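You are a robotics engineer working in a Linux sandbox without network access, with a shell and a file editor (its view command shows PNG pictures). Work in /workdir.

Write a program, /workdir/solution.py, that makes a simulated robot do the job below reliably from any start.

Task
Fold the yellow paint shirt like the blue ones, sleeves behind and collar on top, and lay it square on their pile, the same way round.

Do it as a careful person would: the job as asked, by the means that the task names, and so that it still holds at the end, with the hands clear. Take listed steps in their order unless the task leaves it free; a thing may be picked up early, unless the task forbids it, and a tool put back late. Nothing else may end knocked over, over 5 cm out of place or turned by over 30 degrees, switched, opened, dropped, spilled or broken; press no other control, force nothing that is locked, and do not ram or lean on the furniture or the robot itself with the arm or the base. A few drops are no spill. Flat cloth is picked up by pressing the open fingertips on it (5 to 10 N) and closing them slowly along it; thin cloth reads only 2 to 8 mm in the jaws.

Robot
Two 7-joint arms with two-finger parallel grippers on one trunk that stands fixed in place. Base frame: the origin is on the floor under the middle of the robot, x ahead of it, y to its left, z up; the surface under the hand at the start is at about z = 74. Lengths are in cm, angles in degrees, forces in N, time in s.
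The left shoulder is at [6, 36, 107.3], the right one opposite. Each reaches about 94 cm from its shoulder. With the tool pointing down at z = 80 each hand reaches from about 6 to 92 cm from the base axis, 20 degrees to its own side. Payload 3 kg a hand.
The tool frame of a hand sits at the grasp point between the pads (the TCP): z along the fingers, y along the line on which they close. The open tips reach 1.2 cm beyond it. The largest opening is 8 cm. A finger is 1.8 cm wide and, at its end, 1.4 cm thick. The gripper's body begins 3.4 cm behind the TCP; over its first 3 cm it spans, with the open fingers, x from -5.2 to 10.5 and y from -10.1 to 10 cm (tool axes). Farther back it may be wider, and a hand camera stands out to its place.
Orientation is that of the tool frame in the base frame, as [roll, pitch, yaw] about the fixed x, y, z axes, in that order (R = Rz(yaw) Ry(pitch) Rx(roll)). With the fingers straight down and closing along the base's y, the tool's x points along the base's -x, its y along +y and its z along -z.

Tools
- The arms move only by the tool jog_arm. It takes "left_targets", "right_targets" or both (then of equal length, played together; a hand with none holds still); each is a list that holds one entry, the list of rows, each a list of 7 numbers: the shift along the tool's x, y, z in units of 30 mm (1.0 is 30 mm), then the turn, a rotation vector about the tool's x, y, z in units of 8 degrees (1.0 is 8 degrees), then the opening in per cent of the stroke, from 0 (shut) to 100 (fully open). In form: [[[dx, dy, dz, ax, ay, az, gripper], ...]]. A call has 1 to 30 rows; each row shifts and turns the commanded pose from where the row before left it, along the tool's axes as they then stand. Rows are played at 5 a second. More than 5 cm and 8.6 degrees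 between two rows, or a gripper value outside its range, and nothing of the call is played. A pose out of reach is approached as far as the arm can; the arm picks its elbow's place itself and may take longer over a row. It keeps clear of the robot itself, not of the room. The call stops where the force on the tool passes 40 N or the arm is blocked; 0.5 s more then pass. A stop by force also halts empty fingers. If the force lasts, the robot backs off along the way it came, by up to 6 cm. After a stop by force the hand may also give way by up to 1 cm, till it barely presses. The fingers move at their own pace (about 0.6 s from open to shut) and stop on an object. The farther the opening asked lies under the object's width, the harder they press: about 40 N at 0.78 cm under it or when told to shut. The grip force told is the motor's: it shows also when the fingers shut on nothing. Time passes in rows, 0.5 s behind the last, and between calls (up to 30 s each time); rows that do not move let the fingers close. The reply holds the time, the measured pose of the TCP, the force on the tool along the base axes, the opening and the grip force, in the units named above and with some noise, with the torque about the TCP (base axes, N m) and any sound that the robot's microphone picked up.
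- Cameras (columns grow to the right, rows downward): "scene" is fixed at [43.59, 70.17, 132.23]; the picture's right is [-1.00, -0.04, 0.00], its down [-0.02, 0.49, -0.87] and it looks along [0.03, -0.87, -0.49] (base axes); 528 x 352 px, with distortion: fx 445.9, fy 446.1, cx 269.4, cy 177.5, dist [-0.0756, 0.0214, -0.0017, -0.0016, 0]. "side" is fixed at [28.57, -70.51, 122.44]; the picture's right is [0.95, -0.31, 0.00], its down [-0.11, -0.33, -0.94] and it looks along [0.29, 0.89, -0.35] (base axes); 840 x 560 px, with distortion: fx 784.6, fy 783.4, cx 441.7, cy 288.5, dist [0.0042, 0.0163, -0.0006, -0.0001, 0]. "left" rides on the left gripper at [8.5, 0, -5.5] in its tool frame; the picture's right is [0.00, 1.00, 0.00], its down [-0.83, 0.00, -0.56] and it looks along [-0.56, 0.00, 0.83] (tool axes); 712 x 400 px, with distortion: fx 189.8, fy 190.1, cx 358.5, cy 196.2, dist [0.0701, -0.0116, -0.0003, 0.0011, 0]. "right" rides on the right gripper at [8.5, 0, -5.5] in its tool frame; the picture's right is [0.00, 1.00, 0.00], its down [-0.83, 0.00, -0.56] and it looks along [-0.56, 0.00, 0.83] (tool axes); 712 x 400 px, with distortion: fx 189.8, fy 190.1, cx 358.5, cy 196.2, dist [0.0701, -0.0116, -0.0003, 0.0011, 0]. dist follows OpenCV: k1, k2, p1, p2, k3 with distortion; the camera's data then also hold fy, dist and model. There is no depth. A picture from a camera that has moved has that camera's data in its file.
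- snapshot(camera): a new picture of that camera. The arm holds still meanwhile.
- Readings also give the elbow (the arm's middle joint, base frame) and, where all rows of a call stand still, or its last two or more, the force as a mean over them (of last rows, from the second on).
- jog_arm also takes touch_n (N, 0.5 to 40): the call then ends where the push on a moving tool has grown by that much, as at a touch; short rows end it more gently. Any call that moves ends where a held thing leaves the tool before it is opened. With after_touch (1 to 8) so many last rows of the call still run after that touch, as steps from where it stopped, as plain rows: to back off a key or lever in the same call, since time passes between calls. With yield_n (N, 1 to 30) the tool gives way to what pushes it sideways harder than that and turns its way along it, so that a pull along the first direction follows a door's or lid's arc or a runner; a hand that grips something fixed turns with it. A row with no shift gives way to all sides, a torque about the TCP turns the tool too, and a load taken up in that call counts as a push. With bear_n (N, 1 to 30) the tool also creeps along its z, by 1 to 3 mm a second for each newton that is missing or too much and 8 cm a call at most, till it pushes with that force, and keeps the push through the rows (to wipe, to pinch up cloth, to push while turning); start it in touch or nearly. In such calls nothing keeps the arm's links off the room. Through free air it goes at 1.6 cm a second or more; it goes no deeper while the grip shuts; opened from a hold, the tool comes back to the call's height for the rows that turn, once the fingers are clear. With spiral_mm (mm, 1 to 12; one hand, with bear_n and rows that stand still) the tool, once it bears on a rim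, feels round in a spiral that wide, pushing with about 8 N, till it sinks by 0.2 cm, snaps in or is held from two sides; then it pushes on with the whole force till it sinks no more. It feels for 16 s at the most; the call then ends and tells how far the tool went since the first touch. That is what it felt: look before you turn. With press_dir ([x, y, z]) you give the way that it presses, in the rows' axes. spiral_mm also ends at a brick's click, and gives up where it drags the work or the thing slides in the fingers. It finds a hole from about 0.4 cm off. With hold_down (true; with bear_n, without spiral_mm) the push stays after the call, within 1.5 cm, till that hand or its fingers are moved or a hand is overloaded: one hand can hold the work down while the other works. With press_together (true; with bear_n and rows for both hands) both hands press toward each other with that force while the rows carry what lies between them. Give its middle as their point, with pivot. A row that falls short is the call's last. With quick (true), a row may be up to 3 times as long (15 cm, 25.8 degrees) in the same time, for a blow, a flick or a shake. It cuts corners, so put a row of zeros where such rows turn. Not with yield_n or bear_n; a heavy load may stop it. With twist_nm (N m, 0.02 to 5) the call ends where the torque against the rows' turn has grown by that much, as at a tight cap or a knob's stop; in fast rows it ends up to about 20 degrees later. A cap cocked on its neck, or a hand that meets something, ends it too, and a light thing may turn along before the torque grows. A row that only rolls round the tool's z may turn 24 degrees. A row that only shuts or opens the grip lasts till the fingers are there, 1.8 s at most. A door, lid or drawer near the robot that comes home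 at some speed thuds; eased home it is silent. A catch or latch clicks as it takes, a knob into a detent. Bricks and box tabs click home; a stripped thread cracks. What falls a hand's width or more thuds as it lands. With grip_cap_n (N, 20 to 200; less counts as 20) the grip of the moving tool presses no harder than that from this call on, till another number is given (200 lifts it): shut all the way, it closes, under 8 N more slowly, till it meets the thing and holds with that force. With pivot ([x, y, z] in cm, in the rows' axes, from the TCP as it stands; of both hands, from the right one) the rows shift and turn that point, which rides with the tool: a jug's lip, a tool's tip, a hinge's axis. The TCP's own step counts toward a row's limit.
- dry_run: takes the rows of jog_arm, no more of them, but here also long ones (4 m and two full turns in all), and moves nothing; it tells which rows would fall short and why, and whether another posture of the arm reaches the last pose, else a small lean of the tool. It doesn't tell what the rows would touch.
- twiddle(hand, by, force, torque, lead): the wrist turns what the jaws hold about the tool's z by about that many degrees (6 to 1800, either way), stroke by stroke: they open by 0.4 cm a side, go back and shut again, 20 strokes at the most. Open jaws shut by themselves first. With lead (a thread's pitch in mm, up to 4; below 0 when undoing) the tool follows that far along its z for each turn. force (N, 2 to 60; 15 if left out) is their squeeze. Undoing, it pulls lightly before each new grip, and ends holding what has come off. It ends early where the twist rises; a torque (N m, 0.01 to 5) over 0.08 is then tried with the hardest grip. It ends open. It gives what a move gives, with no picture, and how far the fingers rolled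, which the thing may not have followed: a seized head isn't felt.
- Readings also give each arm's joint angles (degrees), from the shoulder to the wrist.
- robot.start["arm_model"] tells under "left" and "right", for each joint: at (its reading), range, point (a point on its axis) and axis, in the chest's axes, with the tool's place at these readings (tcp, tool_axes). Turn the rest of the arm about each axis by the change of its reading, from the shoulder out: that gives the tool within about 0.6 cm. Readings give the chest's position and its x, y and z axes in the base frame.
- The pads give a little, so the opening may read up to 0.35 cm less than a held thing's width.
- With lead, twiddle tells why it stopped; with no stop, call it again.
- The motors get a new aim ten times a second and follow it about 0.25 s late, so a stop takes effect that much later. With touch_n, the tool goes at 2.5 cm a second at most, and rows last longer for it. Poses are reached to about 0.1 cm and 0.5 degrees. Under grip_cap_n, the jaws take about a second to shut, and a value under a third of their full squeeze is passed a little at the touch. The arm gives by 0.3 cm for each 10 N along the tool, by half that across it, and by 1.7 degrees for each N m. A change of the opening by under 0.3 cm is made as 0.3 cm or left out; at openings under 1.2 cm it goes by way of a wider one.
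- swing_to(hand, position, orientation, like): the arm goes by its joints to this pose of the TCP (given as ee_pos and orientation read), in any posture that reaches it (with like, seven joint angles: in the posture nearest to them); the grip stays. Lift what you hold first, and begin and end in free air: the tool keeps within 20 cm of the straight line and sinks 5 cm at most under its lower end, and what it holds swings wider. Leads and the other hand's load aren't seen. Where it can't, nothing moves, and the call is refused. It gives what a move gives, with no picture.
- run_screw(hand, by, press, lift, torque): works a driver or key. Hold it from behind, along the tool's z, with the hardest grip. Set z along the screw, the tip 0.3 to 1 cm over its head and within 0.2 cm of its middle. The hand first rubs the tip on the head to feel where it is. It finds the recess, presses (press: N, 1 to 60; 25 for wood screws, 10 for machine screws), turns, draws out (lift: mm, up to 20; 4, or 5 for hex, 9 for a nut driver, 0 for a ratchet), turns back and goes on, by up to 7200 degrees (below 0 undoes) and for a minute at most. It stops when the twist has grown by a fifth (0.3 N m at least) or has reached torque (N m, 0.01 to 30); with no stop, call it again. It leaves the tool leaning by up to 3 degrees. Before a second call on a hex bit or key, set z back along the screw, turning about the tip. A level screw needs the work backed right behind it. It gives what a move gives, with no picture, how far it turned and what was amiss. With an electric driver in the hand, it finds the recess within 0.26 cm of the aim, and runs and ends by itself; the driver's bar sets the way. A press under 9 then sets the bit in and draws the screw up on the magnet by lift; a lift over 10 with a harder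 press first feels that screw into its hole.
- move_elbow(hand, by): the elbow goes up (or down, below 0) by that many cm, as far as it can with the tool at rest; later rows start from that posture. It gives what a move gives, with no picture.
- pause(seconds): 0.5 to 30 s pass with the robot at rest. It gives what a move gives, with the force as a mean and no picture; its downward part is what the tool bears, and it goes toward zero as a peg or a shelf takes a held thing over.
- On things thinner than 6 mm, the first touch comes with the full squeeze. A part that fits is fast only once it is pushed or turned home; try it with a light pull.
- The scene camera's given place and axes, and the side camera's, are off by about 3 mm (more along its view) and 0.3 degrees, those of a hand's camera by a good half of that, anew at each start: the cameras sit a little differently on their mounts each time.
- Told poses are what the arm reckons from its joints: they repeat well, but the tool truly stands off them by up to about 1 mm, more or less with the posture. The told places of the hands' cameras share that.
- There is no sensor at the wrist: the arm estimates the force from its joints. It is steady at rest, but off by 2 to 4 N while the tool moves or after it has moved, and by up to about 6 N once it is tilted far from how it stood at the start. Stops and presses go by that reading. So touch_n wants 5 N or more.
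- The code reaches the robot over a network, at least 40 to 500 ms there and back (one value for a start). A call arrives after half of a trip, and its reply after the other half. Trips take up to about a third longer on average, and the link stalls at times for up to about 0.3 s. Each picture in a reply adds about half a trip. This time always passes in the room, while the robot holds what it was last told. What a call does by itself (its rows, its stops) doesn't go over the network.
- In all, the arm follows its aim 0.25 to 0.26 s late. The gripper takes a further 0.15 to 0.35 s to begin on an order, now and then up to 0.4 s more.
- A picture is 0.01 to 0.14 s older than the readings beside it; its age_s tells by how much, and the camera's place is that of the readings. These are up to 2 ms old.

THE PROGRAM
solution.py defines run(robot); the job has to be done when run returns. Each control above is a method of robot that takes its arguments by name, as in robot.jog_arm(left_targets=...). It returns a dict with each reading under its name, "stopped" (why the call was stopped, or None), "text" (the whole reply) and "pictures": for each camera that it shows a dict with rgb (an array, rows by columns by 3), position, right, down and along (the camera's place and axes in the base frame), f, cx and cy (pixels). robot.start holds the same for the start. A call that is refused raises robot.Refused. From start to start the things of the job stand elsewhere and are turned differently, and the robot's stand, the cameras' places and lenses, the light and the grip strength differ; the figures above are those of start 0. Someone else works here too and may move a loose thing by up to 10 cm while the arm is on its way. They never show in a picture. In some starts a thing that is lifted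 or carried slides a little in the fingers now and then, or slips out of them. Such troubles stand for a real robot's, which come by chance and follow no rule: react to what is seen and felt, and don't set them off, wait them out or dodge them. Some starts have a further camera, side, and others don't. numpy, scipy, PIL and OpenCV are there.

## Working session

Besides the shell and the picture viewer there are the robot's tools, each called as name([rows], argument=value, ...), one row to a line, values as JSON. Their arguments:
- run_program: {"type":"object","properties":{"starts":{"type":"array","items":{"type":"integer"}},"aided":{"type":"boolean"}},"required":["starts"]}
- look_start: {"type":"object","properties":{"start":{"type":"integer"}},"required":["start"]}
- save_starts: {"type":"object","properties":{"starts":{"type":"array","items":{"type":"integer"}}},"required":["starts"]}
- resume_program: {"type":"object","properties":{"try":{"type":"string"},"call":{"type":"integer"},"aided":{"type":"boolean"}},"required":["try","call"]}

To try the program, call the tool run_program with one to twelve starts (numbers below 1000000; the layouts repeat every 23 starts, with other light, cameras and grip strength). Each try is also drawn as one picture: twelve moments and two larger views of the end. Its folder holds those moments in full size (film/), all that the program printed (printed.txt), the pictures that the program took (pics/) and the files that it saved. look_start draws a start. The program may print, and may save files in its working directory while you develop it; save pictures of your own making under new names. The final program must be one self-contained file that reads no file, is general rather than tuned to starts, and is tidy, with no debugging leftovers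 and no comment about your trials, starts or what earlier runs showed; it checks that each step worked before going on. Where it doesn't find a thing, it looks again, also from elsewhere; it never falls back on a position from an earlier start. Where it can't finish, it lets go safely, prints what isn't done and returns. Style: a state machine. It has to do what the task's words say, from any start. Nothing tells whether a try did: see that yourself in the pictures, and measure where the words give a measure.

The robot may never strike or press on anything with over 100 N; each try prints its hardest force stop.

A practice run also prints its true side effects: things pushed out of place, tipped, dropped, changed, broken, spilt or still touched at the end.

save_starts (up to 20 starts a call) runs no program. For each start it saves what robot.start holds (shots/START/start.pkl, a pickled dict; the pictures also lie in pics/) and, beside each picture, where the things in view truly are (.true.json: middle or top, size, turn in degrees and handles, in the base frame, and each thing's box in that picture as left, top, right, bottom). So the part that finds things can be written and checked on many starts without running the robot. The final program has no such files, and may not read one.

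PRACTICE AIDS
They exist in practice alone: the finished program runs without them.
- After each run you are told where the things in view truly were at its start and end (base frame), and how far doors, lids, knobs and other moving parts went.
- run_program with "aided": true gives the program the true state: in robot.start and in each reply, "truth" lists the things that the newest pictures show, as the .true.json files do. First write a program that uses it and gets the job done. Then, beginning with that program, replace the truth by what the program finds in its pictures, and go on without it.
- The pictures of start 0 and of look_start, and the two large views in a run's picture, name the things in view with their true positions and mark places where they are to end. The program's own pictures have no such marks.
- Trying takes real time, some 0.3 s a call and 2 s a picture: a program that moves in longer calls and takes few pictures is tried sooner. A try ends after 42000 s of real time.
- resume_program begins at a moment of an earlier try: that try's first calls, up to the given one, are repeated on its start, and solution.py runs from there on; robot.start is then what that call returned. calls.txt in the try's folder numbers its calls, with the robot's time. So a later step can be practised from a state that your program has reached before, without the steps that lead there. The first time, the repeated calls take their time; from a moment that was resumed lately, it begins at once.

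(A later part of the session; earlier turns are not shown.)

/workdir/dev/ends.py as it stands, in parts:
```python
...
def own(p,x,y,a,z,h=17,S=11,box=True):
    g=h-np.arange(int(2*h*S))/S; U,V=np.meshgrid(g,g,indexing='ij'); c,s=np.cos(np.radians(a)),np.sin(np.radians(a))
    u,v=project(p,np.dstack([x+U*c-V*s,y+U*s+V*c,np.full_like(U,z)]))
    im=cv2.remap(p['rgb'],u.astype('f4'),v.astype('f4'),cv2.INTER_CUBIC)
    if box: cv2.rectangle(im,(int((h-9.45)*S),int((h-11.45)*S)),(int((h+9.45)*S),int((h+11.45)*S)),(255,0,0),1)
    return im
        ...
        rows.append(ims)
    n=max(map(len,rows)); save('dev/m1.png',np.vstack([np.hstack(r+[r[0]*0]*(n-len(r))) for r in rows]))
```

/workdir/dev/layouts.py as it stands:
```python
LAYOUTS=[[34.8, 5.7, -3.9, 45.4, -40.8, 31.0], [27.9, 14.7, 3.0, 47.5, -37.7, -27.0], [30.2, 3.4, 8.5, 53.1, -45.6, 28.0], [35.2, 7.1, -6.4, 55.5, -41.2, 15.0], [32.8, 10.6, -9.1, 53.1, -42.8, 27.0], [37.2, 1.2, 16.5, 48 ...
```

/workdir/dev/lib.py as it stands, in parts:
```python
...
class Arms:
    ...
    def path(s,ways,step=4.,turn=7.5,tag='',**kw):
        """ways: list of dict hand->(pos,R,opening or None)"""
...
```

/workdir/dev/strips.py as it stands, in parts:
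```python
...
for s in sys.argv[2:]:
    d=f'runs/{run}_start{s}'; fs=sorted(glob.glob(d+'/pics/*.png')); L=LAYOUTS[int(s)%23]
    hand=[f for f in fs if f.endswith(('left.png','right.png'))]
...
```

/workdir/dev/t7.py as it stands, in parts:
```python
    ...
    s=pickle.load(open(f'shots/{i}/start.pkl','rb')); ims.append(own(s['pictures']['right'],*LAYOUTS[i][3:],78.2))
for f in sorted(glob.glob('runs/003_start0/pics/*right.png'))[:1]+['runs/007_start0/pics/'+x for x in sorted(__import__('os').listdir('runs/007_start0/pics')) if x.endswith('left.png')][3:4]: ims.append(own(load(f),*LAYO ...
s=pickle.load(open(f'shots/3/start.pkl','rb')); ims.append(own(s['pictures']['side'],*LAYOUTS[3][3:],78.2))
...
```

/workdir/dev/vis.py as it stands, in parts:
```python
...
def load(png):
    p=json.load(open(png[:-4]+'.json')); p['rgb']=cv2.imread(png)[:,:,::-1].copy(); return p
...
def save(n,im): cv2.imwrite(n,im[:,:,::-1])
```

run_program(starts=[1164,1165,460014,460015,1150,1157,1151,1155,1167,1169,1153,1171])

```text
start 1164: the program ran to its end; ended at 106 s after 49 calls; force stops 0; side effects: none; picture: runs/020_start1164/film.png
truly, at the start (base frame, cm): yellow paint shirt middle [52.3, 2.6, 74.2], its own corners (two of the hem, then the upper outer ends) [[29.4, 19.7, 74.2], [28.9, -13.6, 74.2], [63.4, -22.8, 74.3], [64.2, 27.6, 74.3]], the middle of its top edge [72.6, 2.3, 74.2], 100% lying open; folded blue paint shirt middle [54.1, -46.3, 77.1], turned -107.0 degrees; folded blue paint shirt middle [55.1, -46.2, 75.0], turned -109.0 degrees
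truly, at the end (base frame, cm): yellow paint shirt middle [53.2, -46.6, 79.5], its own corners (two of the hem, then the upper outer ends) [[61.4, -45.8, 79.2], [58.9, -49.7, 78.9], [59.1, -46.0, 79.8], [60.4, -50.3, 78.3]], the middle of its top edge [63.7, -52.4, 77.8], 30% lying open; folded blue paint shirt middle [53.1, -46.7, 77.1], turned -109.0 degrees; folded blue paint shirt middle [54.0, -46.7, 75.0], turned -110.0 degrees
The folded shirt measures 21.7 by 20.6 cm at (57.7, -35.1) at -17.1 degrees; the pile is at (57.3, -35.1) at -15.6 degrees.
The folded shirt measures 21.8 by 20.5 cm at (53.7, -46.8) at -22.1 degrees; the pile is at (53.3, -46.8) at -20.6 degrees.
Done: the yellow shirt lies folded on the pile.

start 1165: the program ran to its end; ended at 126 s after 49 calls; force stops 0; side effects: none; picture: runs/020_start1165/film.png
truly, at the start (base frame, cm): yellow paint shirt middle [54.2, 0.7, 74.2], its own corners (two of the hem, then the upper outer ends) [[30.8, 17.0, 74.2], [31.3, -16.3, 74.2], [66.1, -24.3, 74.3], [65.3, 26.1, 74.3]], the middle of its top edge [74.5, 1.1, 74.2], 100% lying open; folded blue paint shirt middle [60.7, -50.6, 77.1], turned -85.0 degrees; folded blue paint shirt middle [61.9, -49.9, 75.0], turned -87.0 degrees
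truly, at the end (base frame, cm): yellow paint shirt middle [60.0, -50.8, 79.7], its own corners (two of the hem, then the upper outer ends) [[66.4, -48.0, 79.5], [65.8, -51.4, 79.3], [64.1, -51.4, 78.3], [66.5, -54.8, 80.2]], the middle of its top edge [71.9, -49.0, 76.9], 28% lying open; folded blue paint shirt middle [60.0, -51.1, 77.1], turned -87.0 degrees; folded blue paint shirt middle [61.1, -50.7, 75.0], turned -88.0 degrees
The folded shirt measures 22.2 by 18.5 cm at (60.1, -38.0) at 12.6 degrees; the pile is at (59.7, -38.8) at 6.1 degrees.
The folded shirt measures 22.2 by 18.5 cm at (60.6, -50.4) at 6.5 degrees; the pile is at (60.1, -51.2) at 0.0 degrees.
Done: the yellow shirt lies folded on the pile.

start 460014: the program ran to its end; ended at 111 s after 49 calls; force stops 0; side effects: none; picture: runs/020_start460014/film.png
truly, at the start (base frame, cm): yellow paint shirt middle [52.3, 2.6, 74.2], its own corners (two of the hem, then the upper outer ends) [[29.5, 19.6, 74.2], [28.9, -13.6, 74.2], [63.3, -22.8, 74.3], [64.2, 27.6, 74.3]], the middle of its top edge [72.6, 2.2, 74.2], 100% lying open; folded blue paint shirt middle [54.1, -46.3, 77.1], turned -107.0 degrees; folded blue paint shirt middle [55.1, -46.2, 75.0], turned -109.0 degrees
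truly, at the end (base frame, cm): yellow paint shirt middle [52.8, -46.7, 79.7], its own corners (two of the hem, then the upper outer ends) [[58.2, -48.1, 78.5], [59.3, -50.1, 78.5], [57.5, -48.2, 78.4], [56.2, -53.4, 80.6]], the middle of its top edge [64.2, -49.4, 78.3], 27% lying open; folded blue paint shirt middle [53.2, -46.9, 77.1], turned -109.0 degrees; folded blue paint shirt middle [54.0, -46.9, 75.0], turned -110.0 degrees
The folded shirt measures 21.9 by 18.1 cm at (57.9, -34.5) at -12.9 degrees; the pile is at (57.8, -34.5) at -15.9 degrees.
The folded shirt measures 21.8 by 18.1 cm at (53.7, -46.9) at -19.2 degrees; the pile is at (53.6, -46.9) at -22.2 degrees.
Done: the yellow shirt lies folded on the pile.

start 460015: the program ran to its end; ended at 119 s after 49 calls; force stops 0; side effects: none; picture: runs/020_start460015/film.png
truly, at the start (base frame, cm): yellow paint shirt middle [54.2, 0.7, 74.2], its own corners (two of the hem, then the upper outer ends) [[30.8, 17.0, 74.2], [31.3, -16.3, 74.2], [66.1, -24.3, 74.3], [65.3, 26.1, 74.3]], the middle of its top edge [74.5, 1.1, 74.2], 100% lying open; folded blue paint shirt middle [60.7, -50.6, 77.1], turned -85.0 degrees; folded blue paint shirt middle [61.9, -49.9, 75.0], turned -87.0 degrees
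truly, at the end (base frame, cm): yellow paint shirt middle [60.3, -51.3, 79.6], its own corners (two of the hem, then the upper outer ends) [[67.6, -48.9, 78.8], [66.4, -53.9, 79.0], [64.9, -50.3, 79.0], [66.8, -55.9, 80.9]], the middle of its top edge [72.3, -50.8, 77.7], 28% lying open; folded blue paint shirt middle [60.4, -51.2, 77.1], turned -88.0 degrees; folded blue paint shirt middle [61.6, -50.8, 75.0], turned -88.0 degrees
truly, parts that move: door lever turns from 0 (shut) to 40 (open) degrees: -0 at the start, -0 to -0 on the way, -0 at the end
The folded shirt measures 21.6 by 18.3 cm at (59.9, -38.9) at 7.8 degrees; the pile is at (59.8, -38.9) at 5.8 degrees.
The folded shirt measures 21.7 by 18.3 cm at (60.7, -51.1) at 1.2 degrees; the pile is at (60.6, -51.0) at -0.8 degrees.
Done: the yellow shirt lies folded on the pile.

start 1150: the program ran to its end; ended at 78 s after 36 calls; force stops 0; side effects: none; picture: runs/020_start1150/film.png
truly, at the start (base frame, cm): yellow paint shirt middle [57.9, 4.1, 74.2], its own corners (two of the hem, then the upper outer ends) [[35.9, 22.2, 74.2], [33.7, -11.0, 74.2], [67.6, -21.9, 74.3], [71.1, 28.5, 74.3]], the middle of its top edge [78.1, 2.7, 74.2], 100% lying open; folded blue paint shirt middle [45.3, -40.8, 77.1], turned -59.0 degrees; folded blue paint shirt middle [45.9, -40.3, 75.0], turned -61.0 degrees
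truly, at the end (base frame, cm): yellow paint shirt middle [44.8, -41.3, 79.9], its own corners (two of the hem, then the upper outer ends) [[49.1, -38.2, 79.3], [50.5, -39.4, 79.5], [47.8, -37.8, 79.1], [52.6, -42.2, 80.9]], the middle of its top edge [54.0, -35.0, 78.3], 27% lying open; folded blue paint shirt middle [45.3, -40.8, 77.1], turned -59.0 degrees; folded blue paint shirt middle [45.9, -40.3, 75.0], turned -61.0 degrees
truly, parts that move: door lever turns from 0 (shut) to 40 (open) degrees: -0 at the start, -0 to -0 on the way, -0 at the end
The folded shirt measures 21.6 by 18.0 cm at (45.7, -41.1) at 34.1 degrees; the pile is at (45.5, -40.9) at 29.6 degrees.
Done: the yellow shirt lies folded on the pile.

start 1157: the program ran to its end; ended at 69 s after 33 calls; force stops 0; side effects: none; picture: runs/020_start1157/film.png
truly, at the start (base frame, cm): yellow paint shirt middle [58.6, 10.4, 74.2], its own corners (two of the hem, then the upper outer ends) [[30.9, 17.4, 74.2], [43.1, -13.6, 74.2], [78.4, -9.0, 74.3], [60.0, 38.0, 74.3]], the middle of its top edge [77.5, 17.7, 74.2], 100% lying open; folded blue paint shirt middle [49.5, -37.3, 77.1], turned -65.0 degrees; folded blue paint shirt middle [50.2, -36.6, 75.0], turned -68.0 degrees
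truly, at the end (base frame, cm): yellow paint shirt middle [49.0, -37.2, 79.6], its own corners (two of the hem, then the upper outer ends) [[53.1, -32.8, 78.6], [55.8, -34.5, 79.1], [52.5, -33.0, 79.3], [55.9, -39.1, 80.4]], the middle of its top edge [58.5, -31.4, 78.4], 28% lying open; folded blue paint shirt middle [49.5, -37.3, 77.1], turned -65.0 degrees; folded blue paint shirt middle [50.2, -36.6, 75.0], turned -68.0 degrees
truly, parts that move: door lever turns from 0 (shut) to 40 (open) degrees: -0 at the start, -0 to -0 on the way, -0 at the end
The folded shirt measures 21.6 by 19.1 cm at (49.4, -37.1) at 28.9 degrees; the pile is at (49.6, -37.2) at 24.4 degrees.
Done: the yellow shirt lies folded on the pile.

start 1151: the program ran to its end; ended at 72 s after 36 calls; force stops 0; side effects: none; picture: runs/020_start1151/film.png
truly, at the start (base frame, cm): yellow paint shirt middle [51.0, 15.8, 74.2], its own corners (two of the hem, then the upper outer ends) [[27.0, 31.3, 74.2], [28.7, -2.0, 74.2], [63.7, -8.8, 74.3], [61.2, 41.6, 74.3]], the middle of its top edge [71.3, 16.9, 74.2], 100% lying open; folded blue paint shirt middle [47.5, -37.7, 77.1], turned -117.0 degrees; folded blue paint shirt middle [48.4, -37.3, 75.0], turned -120.0 degrees
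truly, at the end (base frame, cm): yellow paint shirt middle [46.5, -37.7, 79.7], its own corners (two of the hem, then the upper outer ends) [[53.6, -38.8, 78.4], [49.0, -45.8, 78.6], [50.1, -41.0, 78.8], [49.0, -45.3, 80.3]], the middle of its top edge [57.3, -43.6, 78.3], 28% lying open; folded blue paint shirt middle [47.5, -37.7, 77.1], turned -117.0 degrees; folded blue paint shirt middle [48.4, -37.3, 75.0], turned -120.0 degrees
The folded shirt measures 22.3 by 18.4 cm at (47.1, -38.5) at -27.1 degrees; the pile is at (47.4, -37.7) at -26.1 degrees.
Done: the yellow shirt lies folded on the pile.

start 1155: the program ran to its end; ended at 68 s after 36 calls; force stops 0; side effects: none; picture: runs/020_start1155/film.png
truly, at the start (base frame, cm): yellow paint shirt middle [59.4, 7.8, 74.2], its own corners (two of the hem, then the upper outer ends) [[32.5, 17.2, 74.2], [41.9, -14.7, 74.2], [77.6, -13.1, 74.3], [63.2, 35.2, 74.3]], the middle of its top edge [78.8, 13.6, 74.2], 100% lying open; folded blue paint shirt middle [48.1, -35.0, 77.1], turned -117.0 degrees; folded blue paint shirt middle [49.0, -34.6, 75.0], turned -119.0 degrees
truly, at the end (base frame, cm): yellow paint shirt middle [47.0, -34.6, 79.8], its own corners (two of the hem, then the upper outer ends) [[55.8, -35.9, 78.7], [50.8, -38.9, 78.8], [51.4, -38.7, 78.9], [50.0, -40.8, 80.9]], the middle of its top edge [57.3, -39.9, 78.3], 28% lying open; folded blue paint shirt middle [48.1, -35.0, 77.1], turned -117.0 degrees; folded blue paint shirt middle [49.0, -34.6, 75.0], turned -119.0 degrees
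truly, parts that move: door lever turns from 0 (shut) to 40 (open) degrees: -0 at the start, -0 to -0 on the way, -0 at the end
The folded shirt measures 21.9 by 18.6 cm at (47.8, -35.1) at -27.2 degrees; the pile is at (48.2, -34.9) at -26.2 degrees.
Done: the yellow shirt lies folded on the pile.

start 1167: the program ran to its end; ended at 72 s after 33 calls; force stops 0; side effects: none; picture: runs/020_start1167/film.png
truly, at the start (base frame, cm): yellow paint shirt middle [53.6, 14.8, 74.2], its own corners (two of the hem, then the upper outer ends) [[30.4, 31.4, 74.2], [30.5, -1.9, 74.2], [65.0, -10.3, 74.2], [65.0, 40.1, 74.2]], the middle of its top edge [73.9, 14.9, 74.2], 100% lying open; folded blue paint shirt middle [53.7, -36.7, 77.1], turned -113.0 degrees
truly, at the end (base frame, cm): yellow paint shirt middle [53.5, -36.1, 79.7], its own corners (two of the hem, then the upper outer ends) [[59.6, -37.6, 79.3], [59.2, -39.1, 79.5], [58.4, -38.0, 79.1], [59.7, -41.7, 80.0]], the middle of its top edge [64.5, -40.6, 78.1], 29% lying open; folded blue paint shirt middle [53.7, -36.7, 77.1], turned -113.0 degrees; folded blue paint shirt middle [54.6, -36.2, 75.0], turned -116.0 degrees
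The folded shirt measures 22.0 by 19.0 cm at (54.3, -36.3) at -22.0 degrees; the pile is at (53.9, -36.6) at -23.0 degrees.
Done: the yellow shirt lies folded on the pile.

start 1169: the program ran to its end; ended at 74 s after 36 calls; force stops 0; side effects: none; picture: runs/020_start1169/film.png
truly, at the start (base frame, cm): yellow paint shirt middle [57.3, 11.0, 74.2], its own corners (two of the hem, then the upper outer ends) [[33.4, 26.6, 74.2], [35.0, -6.7, 74.2], [70.0, -13.6, 74.3], [67.6, 36.8, 74.3]], the middle of its top edge [77.6, 12.0, 74.2], 100% lying open; folded blue paint shirt middle [52.8, -39.5, 77.1], turned -108.0 degrees; folded blue paint shirt middle [53.7, -39.3, 75.0], turned -110.0 degrees
truly, at the end (base frame, cm): yellow paint shirt middle [51.9, -39.6, 79.7], its own corners (two of the hem, then the upper outer ends) [[57.4, -40.5, 79.3], [56.7, -42.9, 79.1], [55.9, -41.2, 79.1], [54.6, -47.4, 81.0]], the middle of its top edge [63.1, -42.7, 78.3], 27% lying open; folded blue paint shirt middle [52.8, -39.5, 77.1], turned -108.0 degrees; folded blue paint shirt middle [53.7, -39.3, 75.0], turned -110.0 degrees
The folded shirt measures 21.8 by 18.0 cm at (52.8, -39.9) at -20.2 degrees; the pile is at (52.9, -39.6) at -18.8 degrees.
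Done: the yellow shirt lies folded on the pile.

start 1153: the program ran to its end; ended at 64 s after 33 calls; force stops 0; side effects: none; picture: runs/020_start1153/film.png
truly, at the start (base frame, cm): yellow paint shirt middle [58.2, 4.4, 74.2], its own corners (two of the hem, then the upper outer ends) [[37.1, 23.6, 74.2], [33.3, -9.5, 74.2], [66.8, -21.9, 74.3], [72.5, 28.2, 74.3]], the middle of its top edge [78.4, 2.1, 74.2], 100% lying open; folded blue paint shirt middle [55.5, -41.2, 77.1], turned -75.0 degrees; folded blue paint shirt middle [56.5, -40.0, 75.0], turned -78.0 degrees
truly, at the end (base frame, cm): yellow paint shirt middle [54.8, -40.8, 79.7], its own corners (two of the hem, then the upper outer ends) [[61.9, -36.9, 79.1], [62.5, -39.6, 78.7], [60.3, -40.0, 79.6], [61.4, -44.2, 81.0]], the middle of its top edge [65.5, -35.5, 78.3], 27% lying open; folded blue paint shirt middle [55.5, -41.2, 77.1], turned -75.0 degrees; folded blue paint shirt middle [56.5, -40.0, 75.0], turned -78.0 degrees
The folded shirt measures 21.7 by 17.8 cm at (55.3, -40.6) at 21.6 degrees; the pile is at (55.4, -41.1) at 15.1 degrees.
Done: the yellow shirt lies folded on the pile.

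start 1171: the program ran to its end; ended at 87 s after 36 calls; force stops 0; side effects: none; picture: runs/020_start1171/film.png
truly, at the start (base frame, cm): yellow paint shirt middle [57.6, -6.0, 74.2], its own corners (two of the hem, then the upper outer ends) [[33.5, 9.2, 74.2], [35.5, -24.0, 74.2], [70.5, -30.6, 74.3], [67.6, 19.8, 74.3]], the middle of its top edge [77.9, -4.9, 74.2], 100% lying open; folded blue paint shirt middle [42.6, -40.2, 77.1], turned -87.0 degrees; folded blue paint shirt middle [43.7, -39.6, 75.0], turned -89.0 degrees
truly, at the end (base frame, cm): yellow paint shirt middle [41.7, -40.4, 79.6], its own corners (two of the hem, then the upper outer ends) [[48.1, -39.0, 79.9], [47.8, -42.5, 78.9], [47.0, -40.0, 78.6], [47.6, -45.6, 80.3]], the middle of its top edge [53.2, -39.0, 78.3], 28% lying open; folded blue paint shirt middle [42.6, -40.2, 77.1], turned -87.0 degrees; folded blue paint shirt middle [43.7, -39.6, 75.0], turned -89.0 degrees
The folded shirt measures 21.7 by 18.8 cm at (42.4, -40.7) at 2.8 degrees; the pile is at (42.6, -40.1) at 3.3 degrees.
Done: the yellow shirt lies folded on the pile.
```

```bash
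cd /workdir && cat > dev/tops.py <<'E'
# tops.py run starts... : last top view in the frame of the pile's true end place (parsed from log or given file)
import sys,glob,re,json; sys.path.insert(0,'dev')
from ends import *
run=sys.argv[1]; cols=[]
END=json.load(open('dev/endpiles.json'))
for s in sys.argv[2:]:
    d=f'runs/{run}_start{s}'; fs=sorted(glob.glob(d+'/pics/*right.png')); L=END.get(f'{run}_{s}',LAYOUTS[int(s)%23][3:])
    im=np.ascontiguousarray(own(load(fs[-1]),*L,79.2,17,14)); cv2.putText(im,d[5:],(4,14),0,.5,(255,255,255)); cols.append(im)
while len(cols)%4: cols.append(cols[0]*0)
save('dev/m1.png',np.vstack([np.hstack(cols[k:k+4]) for k in range(0,len(cols),4)]))
E
echo '{"020_1164":[53.1,-46.7,-19],"020_1165":[60.0,-51.1,3],"020_460014":[53.2,-46.9,-19],"020_460015":[60.4,-51.2,2]}' > dev/endpiles.json
python3 dev/tops.py 020 1164 1165 460014 460015 1150 1157 1151 1155 1167 1169 1153 1171; for s in 1164 1165 460014 460015 1150 1157 1151 1155 1167 1169 1153 1171; do echo == $s; grep -E "find_packet|faults|lies_at" runs/020_start$s/log.txt | cut -c1-130; done
```

```text
== 1164
   > lies_at (np.True_, array([ 9.165e+02,  8.900e+00,  3.000e-01,  6.000e-01, -6.000e-01]))
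   > find_packet 43.4 by 17.7 cm at (51.8, 15.7) at 4.0 degrees fill 1.00 print 100 [6.9 0.4]
   > lies_at (np.True_, array([ 6.083e+02,  3.500e+00, -2.000e-01,  1.000e-01, -5.000e-01]))
   > find_packet 21.7 by 20.6 cm at (57.7, -35.1) at -17.1 degrees fill 0.93 print 113 [-2.1 -0.7]
   > faults_of ([], array([0.4, 0.2]), np.float64(0.0))
   > find_packet 21.8 by 20.5 cm at (53.7, -46.8) at -22.1 degrees fill 0.93 print 112 [-2.2 -0.7]
   > faults_of ([], array([0.4, 0.2]), np.float64(0.0))
== 1165
   > lies_at (np.True_, array([ 9.511e+02,  2.200e+00, -1.000e-01,  1.000e-01, -6.000e-01]))
   > find_packet 44.6 by 18.7 cm at (51.2, 15.7) at 1.5 degrees fill 0.99 print 105 [7.4 0.3]
   > lies_at (np.True_, array([ 6.607e+02,  2.700e+00, -2.000e-01,  1.000e-01,  1.200e+00]))
   > find_packet 22.2 by 18.5 cm at (60.1, -38.0) at 12.6 degrees fill 0.98 print 123 [-1. -0.]
   > faults_of ([], array([0.5, 0.8]), np.float64(3.1875))
   > find_packet 22.2 by 18.5 cm at (60.6, -50.4) at 6.5 degrees fill 0.98 print 122 [-1.1 -0.1]
   > faults_of ([], array([0.5, 0.8]), np.float64(3.0))
== 460014
   > lies_at (np.True_, array([ 9.262e+02,  3.300e+00,  1.000e-01,  6.000e-01, -9.000e-01]))
   > find_packet 43.2 by 18.3 cm at (51.8, 15.5) at 3.0 degrees fill 0.99 print 104 [7.  0.1]
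   > lies_at (np.True_, array([ 6.213e+02,  4.200e+00, -3.000e-01, -1.000e-01, -1.100e+00]))
   > find_packet 21.9 by 18.1 cm at (57.9, -34.5) at -12.9 degrees fill 0.97 print 114 [-2.2  0.3]
   > faults_of ([], array([0.1, 0. ]), np.float64(2.0625))
   > find_packet 21.8 by 18.1 cm at (53.7, -46.9) at -19.2 degrees fill 0.97 print 114 [-2.2 -0. ]
   > faults_of ([], array([0.1, 0. ]), np.float64(2.1875))
== 460015
   > lies_at (np.True_, array([8.719e+02, 2.690e+01, 3.000e-01, 8.000e-01, 3.000e-01]))
   > find_packet 43.5 by 17.7 cm at (51.4, 15.5) at 2.5 degrees fill 0.99 print 101 [7.1 0.5]
   > lies_at (np.True_, array([ 6.05e+02,  4.20e+00, -5.00e-01,  1.00e-01,  2.00e-01]))
   > find_packet 21.6 by 18.3 cm at (59.9, -38.9) at 7.8 degrees fill 0.97 print 112 [-1.9  0.4]
   > faults_of ([], array([ 0.1, -0.1]), np.float64(0.0))
   > find_packet 21.7 by 18.3 cm at (60.7, -51.1) at 1.2 degrees fill 0.97 print 111 [-2.   0.2]
   > faults_of ([], array([ 0.1, -0.1]), np.float64(0.0))
== 1150
   > lies_at (np.True_, array([9.144e+02, 9.600e+00, 0.000e+00, 4.000e-01, 2.000e-01]))
   > find_packet 43.2 by 17.3 cm at (51.8, 15.5) at 2.5 degrees fill 1.00 print 98 [6.8 0.5]
   > lies_at (np.True_, array([ 6.093e+02,  2.900e+00, -3.000e-01, -1.000e-01, -2.000e-01]))
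   > find_packet 21.6 by 18.0 cm at (45.7, -41.1) at 34.1 degrees fill 0.97 print 117 [-2.2  0.5]
   > faults_of ([], array([ 0. , -0.3]), np.float64(1.4375))
== 1157
   > lies_at (np.True_, array([9.191e+02, 1.440e+01, 4.000e-01, 1.000e-01, 3.000e-01]))
   > find_packet 43.4 by 18.2 cm at (52.0, 15.7) at 2.0 degrees fill 0.99 print 101 [ 6.9 -0.2]
   > lies_at (np.True_, array([ 6.06e+02,  6.00e+00, -2.00e-01, -1.00e-01,  2.00e+00]))
   > find_packet 21.6 by 19.1 cm at (49.4, -37.1) at 28.9 degrees fill 0.96 print 112 [-2.2  0.1]
   > faults_of ([], array([-0.1,  0.2]), np.float64(0.0))
== 1151
   > lies_at (np.True_, array([ 9.253e+02,  1.520e+01,  4.000e-01,  4.000e-01, -2.000e-01]))
   > find_packet 43.7 by 18.0 cm at (52.2, 15.5) at 4.0 degrees fill 0.99 print 102 [7.1 0.5]
   > lies_at (np.True_, array([ 6.384e+02,  2.600e+00, -2.000e-01,  0.000e+00, -5.000e-01]))
   > find_packet 22.3 by 18.4 cm at (47.1, -38.5) at -27.1 degrees fill 0.97 print 114 [-2.3  0.6]
   > faults_of ([], array([ 0.1, -0.9]), np.float64(3.0))
== 1155
   > lies_at (np.True_, array([ 9.415e+02,  3.800e+00,  1.000e-01, -4.000e-01,  5.000e-01]))
   > find_packet 43.5 by 18.4 cm at (52.1, 15.5) at 4.0 degrees fill 0.98 print 100 [6.9 0.1]
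   > lies_at (np.True_, array([ 6.028e+02,  1.800e+00, -3.000e-01,  0.000e+00, -2.000e-01]))
   > find_packet 21.9 by 18.6 cm at (47.8, -35.1) at -27.2 degrees fill 0.99 print 118 [-2.4  0.1]
   > faults_of ([], array([-0.3, -0.4]), np.float64(0.5625))
== 1167
   > lies_at (np.True_, array([ 9.49e+02,  2.50e+00,  0.00e+00,  4.00e-01, -1.60e+00]))
   > find_packet 43.7 by 18.5 cm at (51.5, 15.5) at 2.0 degrees fill 0.99 print 102 [7.  0.6]
   > lies_at (np.True_, array([ 6.434e+02,  4.500e+00, -3.000e-01,  5.000e-01,  1.400e+00]))
   > find_packet 22.0 by 19.0 cm at (54.3, -36.3) at -22.0 degrees fill 0.96 print 114 [-2.  -0.3]
   > faults_of ([], array([0.2, 0.4]), np.float64(2.3125))
== 1169
   > lies_at (np.True_, array([ 9.247e+02,  1.140e+01,  2.000e-01,  7.000e-01, -6.000e-01]))
   > find_packet 43.1 by 17.8 cm at (51.9, 15.7) at 3.0 degrees fill 1.00 print 107 [7.  0.7]
   > lies_at (np.True_, array([ 6.186e+02,  1.700e+00, -2.000e-01,  1.000e-01,  5.000e-01]))
   > find_packet 21.8 by 18.0 cm at (52.8, -39.9) at -20.2 degrees fill 0.98 print 116 [-2.3  0.7]
   > faults_of ([], array([-0. , -0.3]), np.float64(3.25))
== 1153
   > lies_at (np.True_, array([9.192e+02, 1.820e+01, 5.000e-01, 1.000e-01, 2.000e-01]))
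   > find_packet 43.3 by 17.5 cm at (52.5, 15.6) at 4.0 degrees fill 0.99 print 99 [6.9 0.2]
   > lies_at (np.True_, array([ 6.079e+02,  1.900e+00, -3.000e-01, -0.000e+00,  3.000e-01]))
   > find_packet 21.7 by 17.8 cm at (55.3, -40.6) at 21.6 degrees fill 0.98 print 114 [-2.3  0.2]
   > faults_of ([], array([0. , 0.5]), np.float64(0.0))
== 1171
   > lies_at (np.True_, array([ 9.064e+02,  1.710e+01,  3.000e-01,  5.000e-01, -2.000e-01]))
   > find_packet 43.0 by 17.8 cm at (51.9, 15.6) at 3.0 degrees fill 1.00 print 109 [7.  0.8]
   > lies_at (np.True_, array([ 6.132e+02,  4.000e+00, -2.000e-01,  1.000e-01,  0.000e+00]))
   > find_packet 21.7 by 18.8 cm at (42.4, -40.7) at 2.8 degrees fill 0.96 print 114 [-2.5  1.1]
   > faults_of ([], array([-0.3, -0.6]), np.float64(3.6875))
```

View /workdir/dev/m1.png

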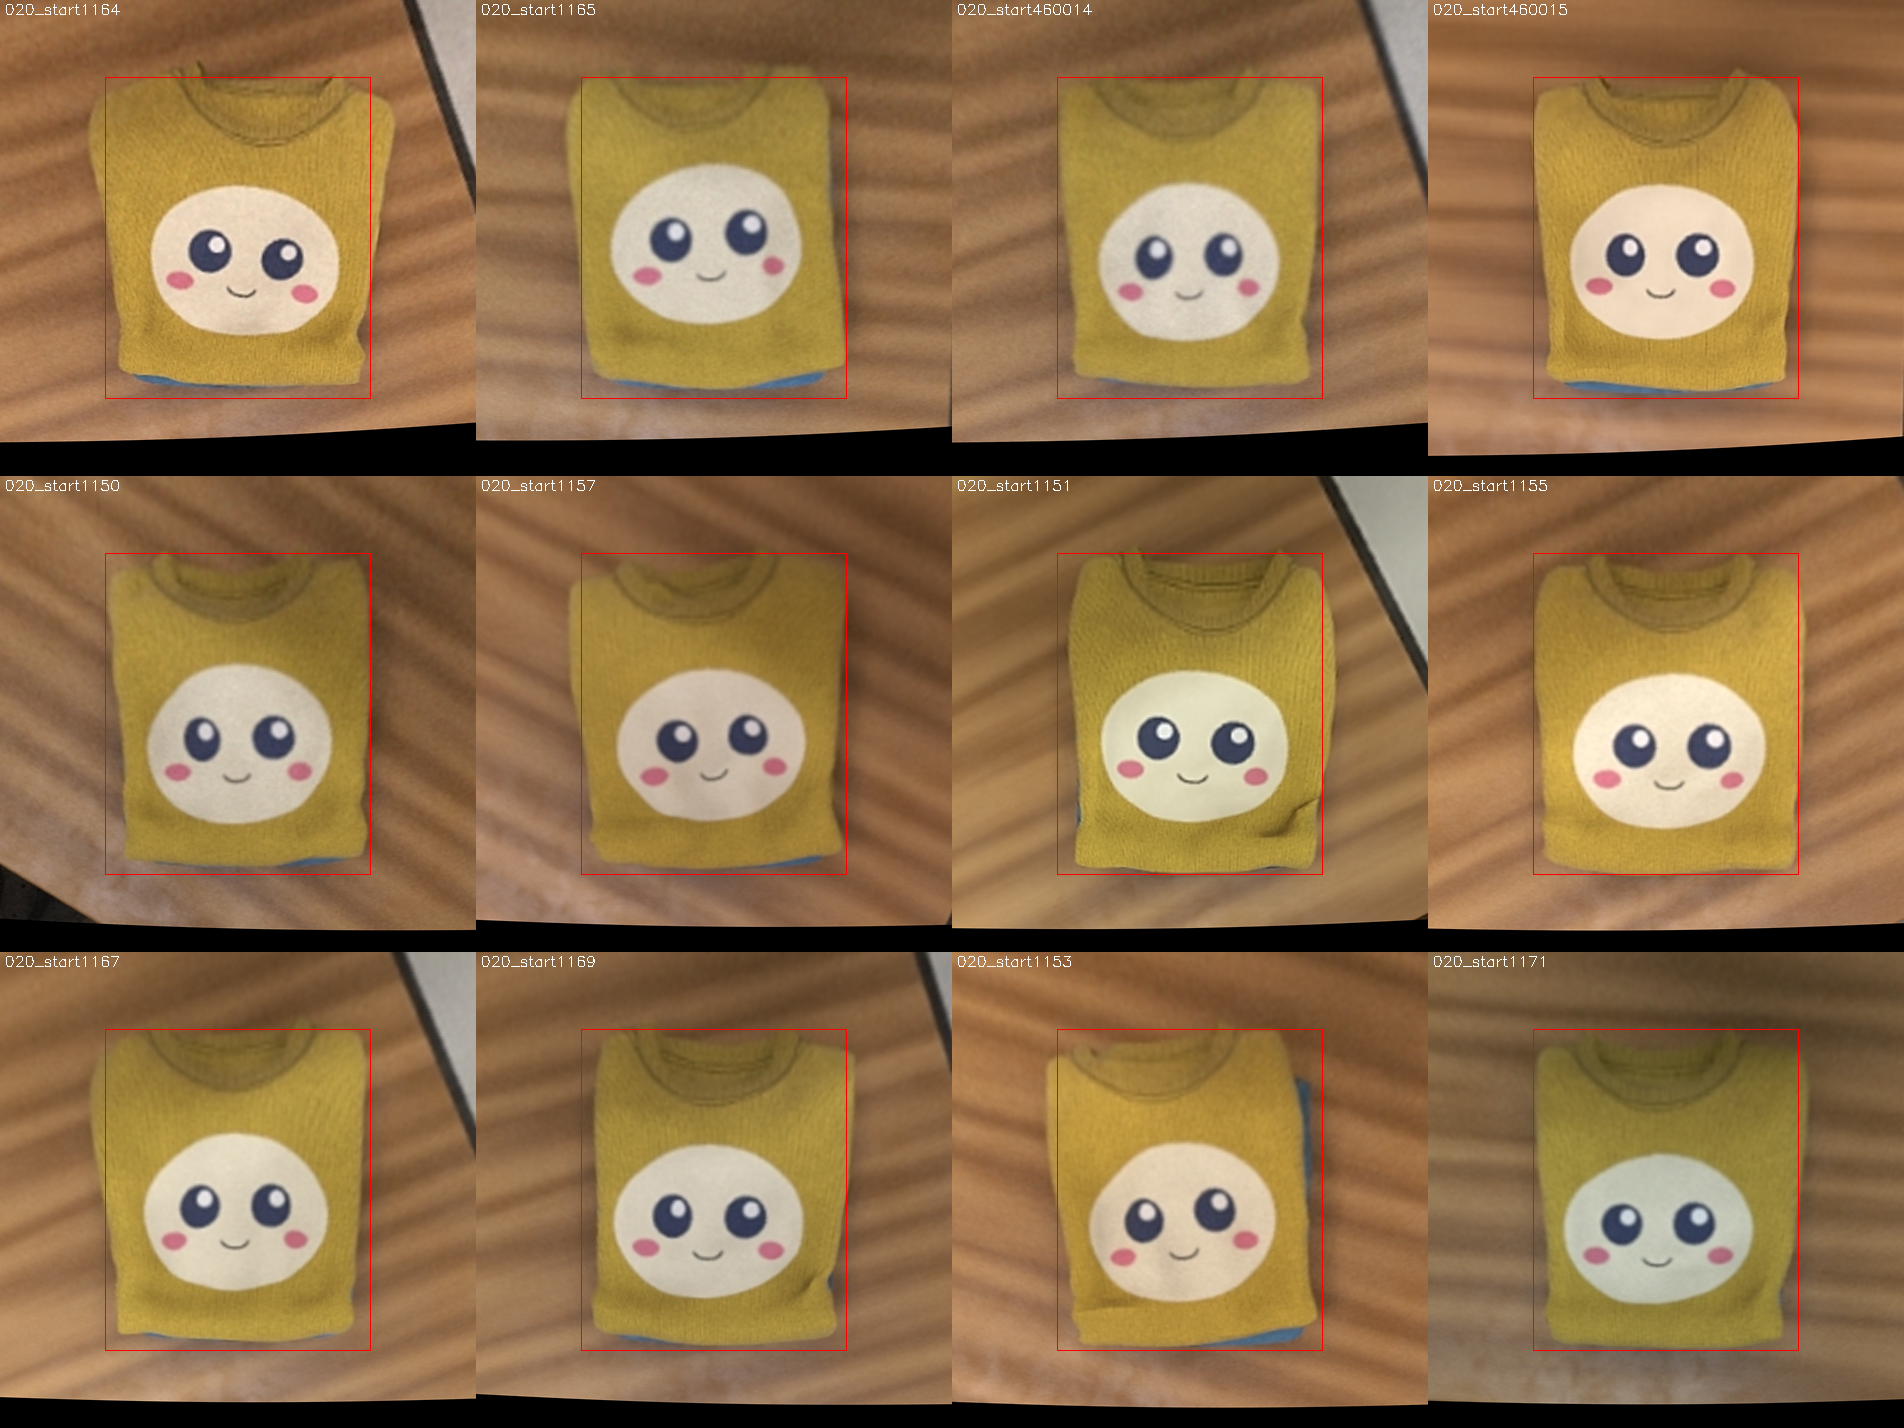

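```bash
cd /workdir && for s in 1164 460014; do ls runs/020_start$s/pics/*.png | xargs -n1 basename | tr '\n' ' '; echo; ls runs/020_start$s/film | tr '\n' ' '; echo; done; cut -c1-200 runs/020_start1164/log.txt | sed -n 14,70p
```

```text
000_left.png 000_right.png 000_scene.png 000_side.png 003_left.png 004_right.png 018_left.png 019_right.png 022_right.png 031_right.png 034_left.png 035_right.png 044_left.png 045_right.png 053_right.png 054_side.png 055_scene.png 064_right.png 065_side.png 066_scene.png 
00_0s.png 01_13s.png 02_24s.png 03_30s.png 04_43s.png 05_54s.png 06_69s.png 07_81s.png 08_89s.png 09_95s.png 10_105s.png 11_106s.png 
000_left.png 000_right.png 000_scene.png 000_side.png 003_left.png 004_right.png 018_left.png 019_right.png 022_right.png 031_right.png 034_left.png 035_right.png 044_left.png 045_right.png 053_right.png 054_side.png 055_scene.png 064_right.png 065_side.png 066_scene.png 
00_0s.png 01_21s.png 02_32s.png 03_38s.png 04_51s.png 05_62s.png 06_74s.png 07_86s.png 08_94s.png 09_99s.png 10_111s.png 11_111s.png 
   > find_shirt (32.0, 24.9) at -31.1 degrees 0.50
   > find_packet 43.4 by 17.7 cm at (51.8, 15.7) at 4.0 degrees fill 1.00 print 100 [6.9 0.4]
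  [15] 37.6  | l [50.0, 31.9, 104.0] Fz-0.5 g8.01 | r [53.4, -46.1, 107.3] Fz0.5 g7.99
   > find_pile (54.4, -46.5) at -16.6 degrees 0.90
  [17] 40.9  | l [50.0, 32.0, 104.0] Fz0.3 g8.01 | r [50.3, -60.8, 94.1] Fz2.2 g7.99
  [18] 43.1  | l [50.0, 32.0, 104.0] Fz0.8 g8.01 | r [50.4, -59.6, 75.7] Fz1.9 g7.99
  [19] 48.5  | l [50.0, 32.0, 104.0] Fz0.5 g8.01 | r [54.9, -44.8, 75.8] Fz0.1 g7.99
  [20] 50.7  | l [50.0, 31.9, 104.0] Fz0.6 g8.01 | r [53.5, -49.1, 94.0] Fz-0.9 g7.99
  [21] 53.8  | l [50.0, 31.9, 104.0] Fz0.4 g8.01 | r [56.8, -34.7, 107.3] Fz1.9 g7.99
   > find_pile (57.4, -35.1) at -13.9 degrees 0.88
  [23] 57.9  | l [50.3, 20.8, 89.0] Fz-0.1 g7.11 | r [50.9, 10.5, 89.0] Fz0.1 g7.28
  [24] dry every row is in reach
   > lies_at (np.True_, array([ 6.083e+02,  3.500e+00, -2.000e-01,  1.000e-01, -5.000e-01]))
  [27] 59.7  | l [50.2, 20.8, 76.6] Fz2.6 g7.11 | r [50.9, 10.4, 76.7] Fz1.2 g7.28
  [28] 61.7 bear_n=7.5  | l [50.2, 20.7, 76.2] Fz3.0 g7.11 | r [50.9, 10.6, 75.9] Fz3.4 g7.17
  [29] 69.1 bear_n=7.5  | l [50.2, 20.6, 75.9] Fz7.8 g0.57 | r [50.9, 10.8, 75.9] Fz6.9 g0.88
  [30] 71.9  | l [50.2, 20.8, 100.8] Fz-2.1 g0.57 | r [50.9, 10.4, 100.7] Fz0.0 g0.86
  [31] 75.9  | l [60.5, -30.7, 102.0] Fz-0.4 g0.53 | r [58.2, -40.7, 102.1] Fz1.0 g0.84
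   > find_pile (57.2, -35.2) at -17.3 degrees 0.66
  [34] 81.2  | l [50.6, -27.8, 81.0] Fz3.1 g0.51 | r [47.8, -37.9, 81.0] Fz3.3 g0.86
  [35] 82.6  | l [50.4, -27.8, 80.8] Fz1.8 g2.82 | r [47.7, -37.9, 80.9] Fz1.3 g2.86
  [36] 84.2  | l [50.0, -27.8, 87.2] Fz0.4 g2.82 | r [47.2, -37.7, 87.2] Fz-0.2 g2.86
  [37] 85.8  | l [57.3, -11.2, 98.2] Fz-1.2 g2.82 | r [51.7, -44.1, 98.3] Fz2.1 g2.86
  [38] 88.8  | l [49.9, 32.0, 104.2] Fz1.1 g8.01 | r [56.4, -34.8, 107.2] Fz1.9 g8.01
   > find_packet 21.7 by 20.6 cm at (57.7, -35.1) at -17.1 degrees fill 0.93 print 113 [-2.1 -0.7]
   > faults_of ([], array([0.4, 0.2]), np.float64(0.0))
  [42] 92.5  | l [50.0, 32.0, 104.2] Fz0.5 g8.01 | r [61.8, -21.0, 94.1] Fz2.4 g8.01
  [43] 94.7  | l [50.0, 32.0, 104.2] Fz0.1 g8.01 | r [61.6, -22.0, 75.7] Fz1.7 g8.01
  [44] 99.8  | l [50.0, 32.0, 104.2] Fz-0.6 g8.01 | r [57.3, -36.6, 75.8] Fz2.0 g8.01
  [45] 102.2  | l [50.0, 32.0, 104.2] Fz0.0 g8.01 | r [58.7, -32.3, 94.0] Fz2.6 g8.01
  [46] 105.2  | l [50.0, 32.1, 104.1] Fz-0.2 g8.01 | r [53.4, -46.1, 107.2] Fz-0.4 g8.01
   > find_packet 21.8 by 20.5 cm at (53.7, -46.8) at -22.1 degrees fill 0.93 print 112 [-2.2 -0.7]
   > faults_of ([], array([0.4, 0.2]), np.float64(0.0))
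```

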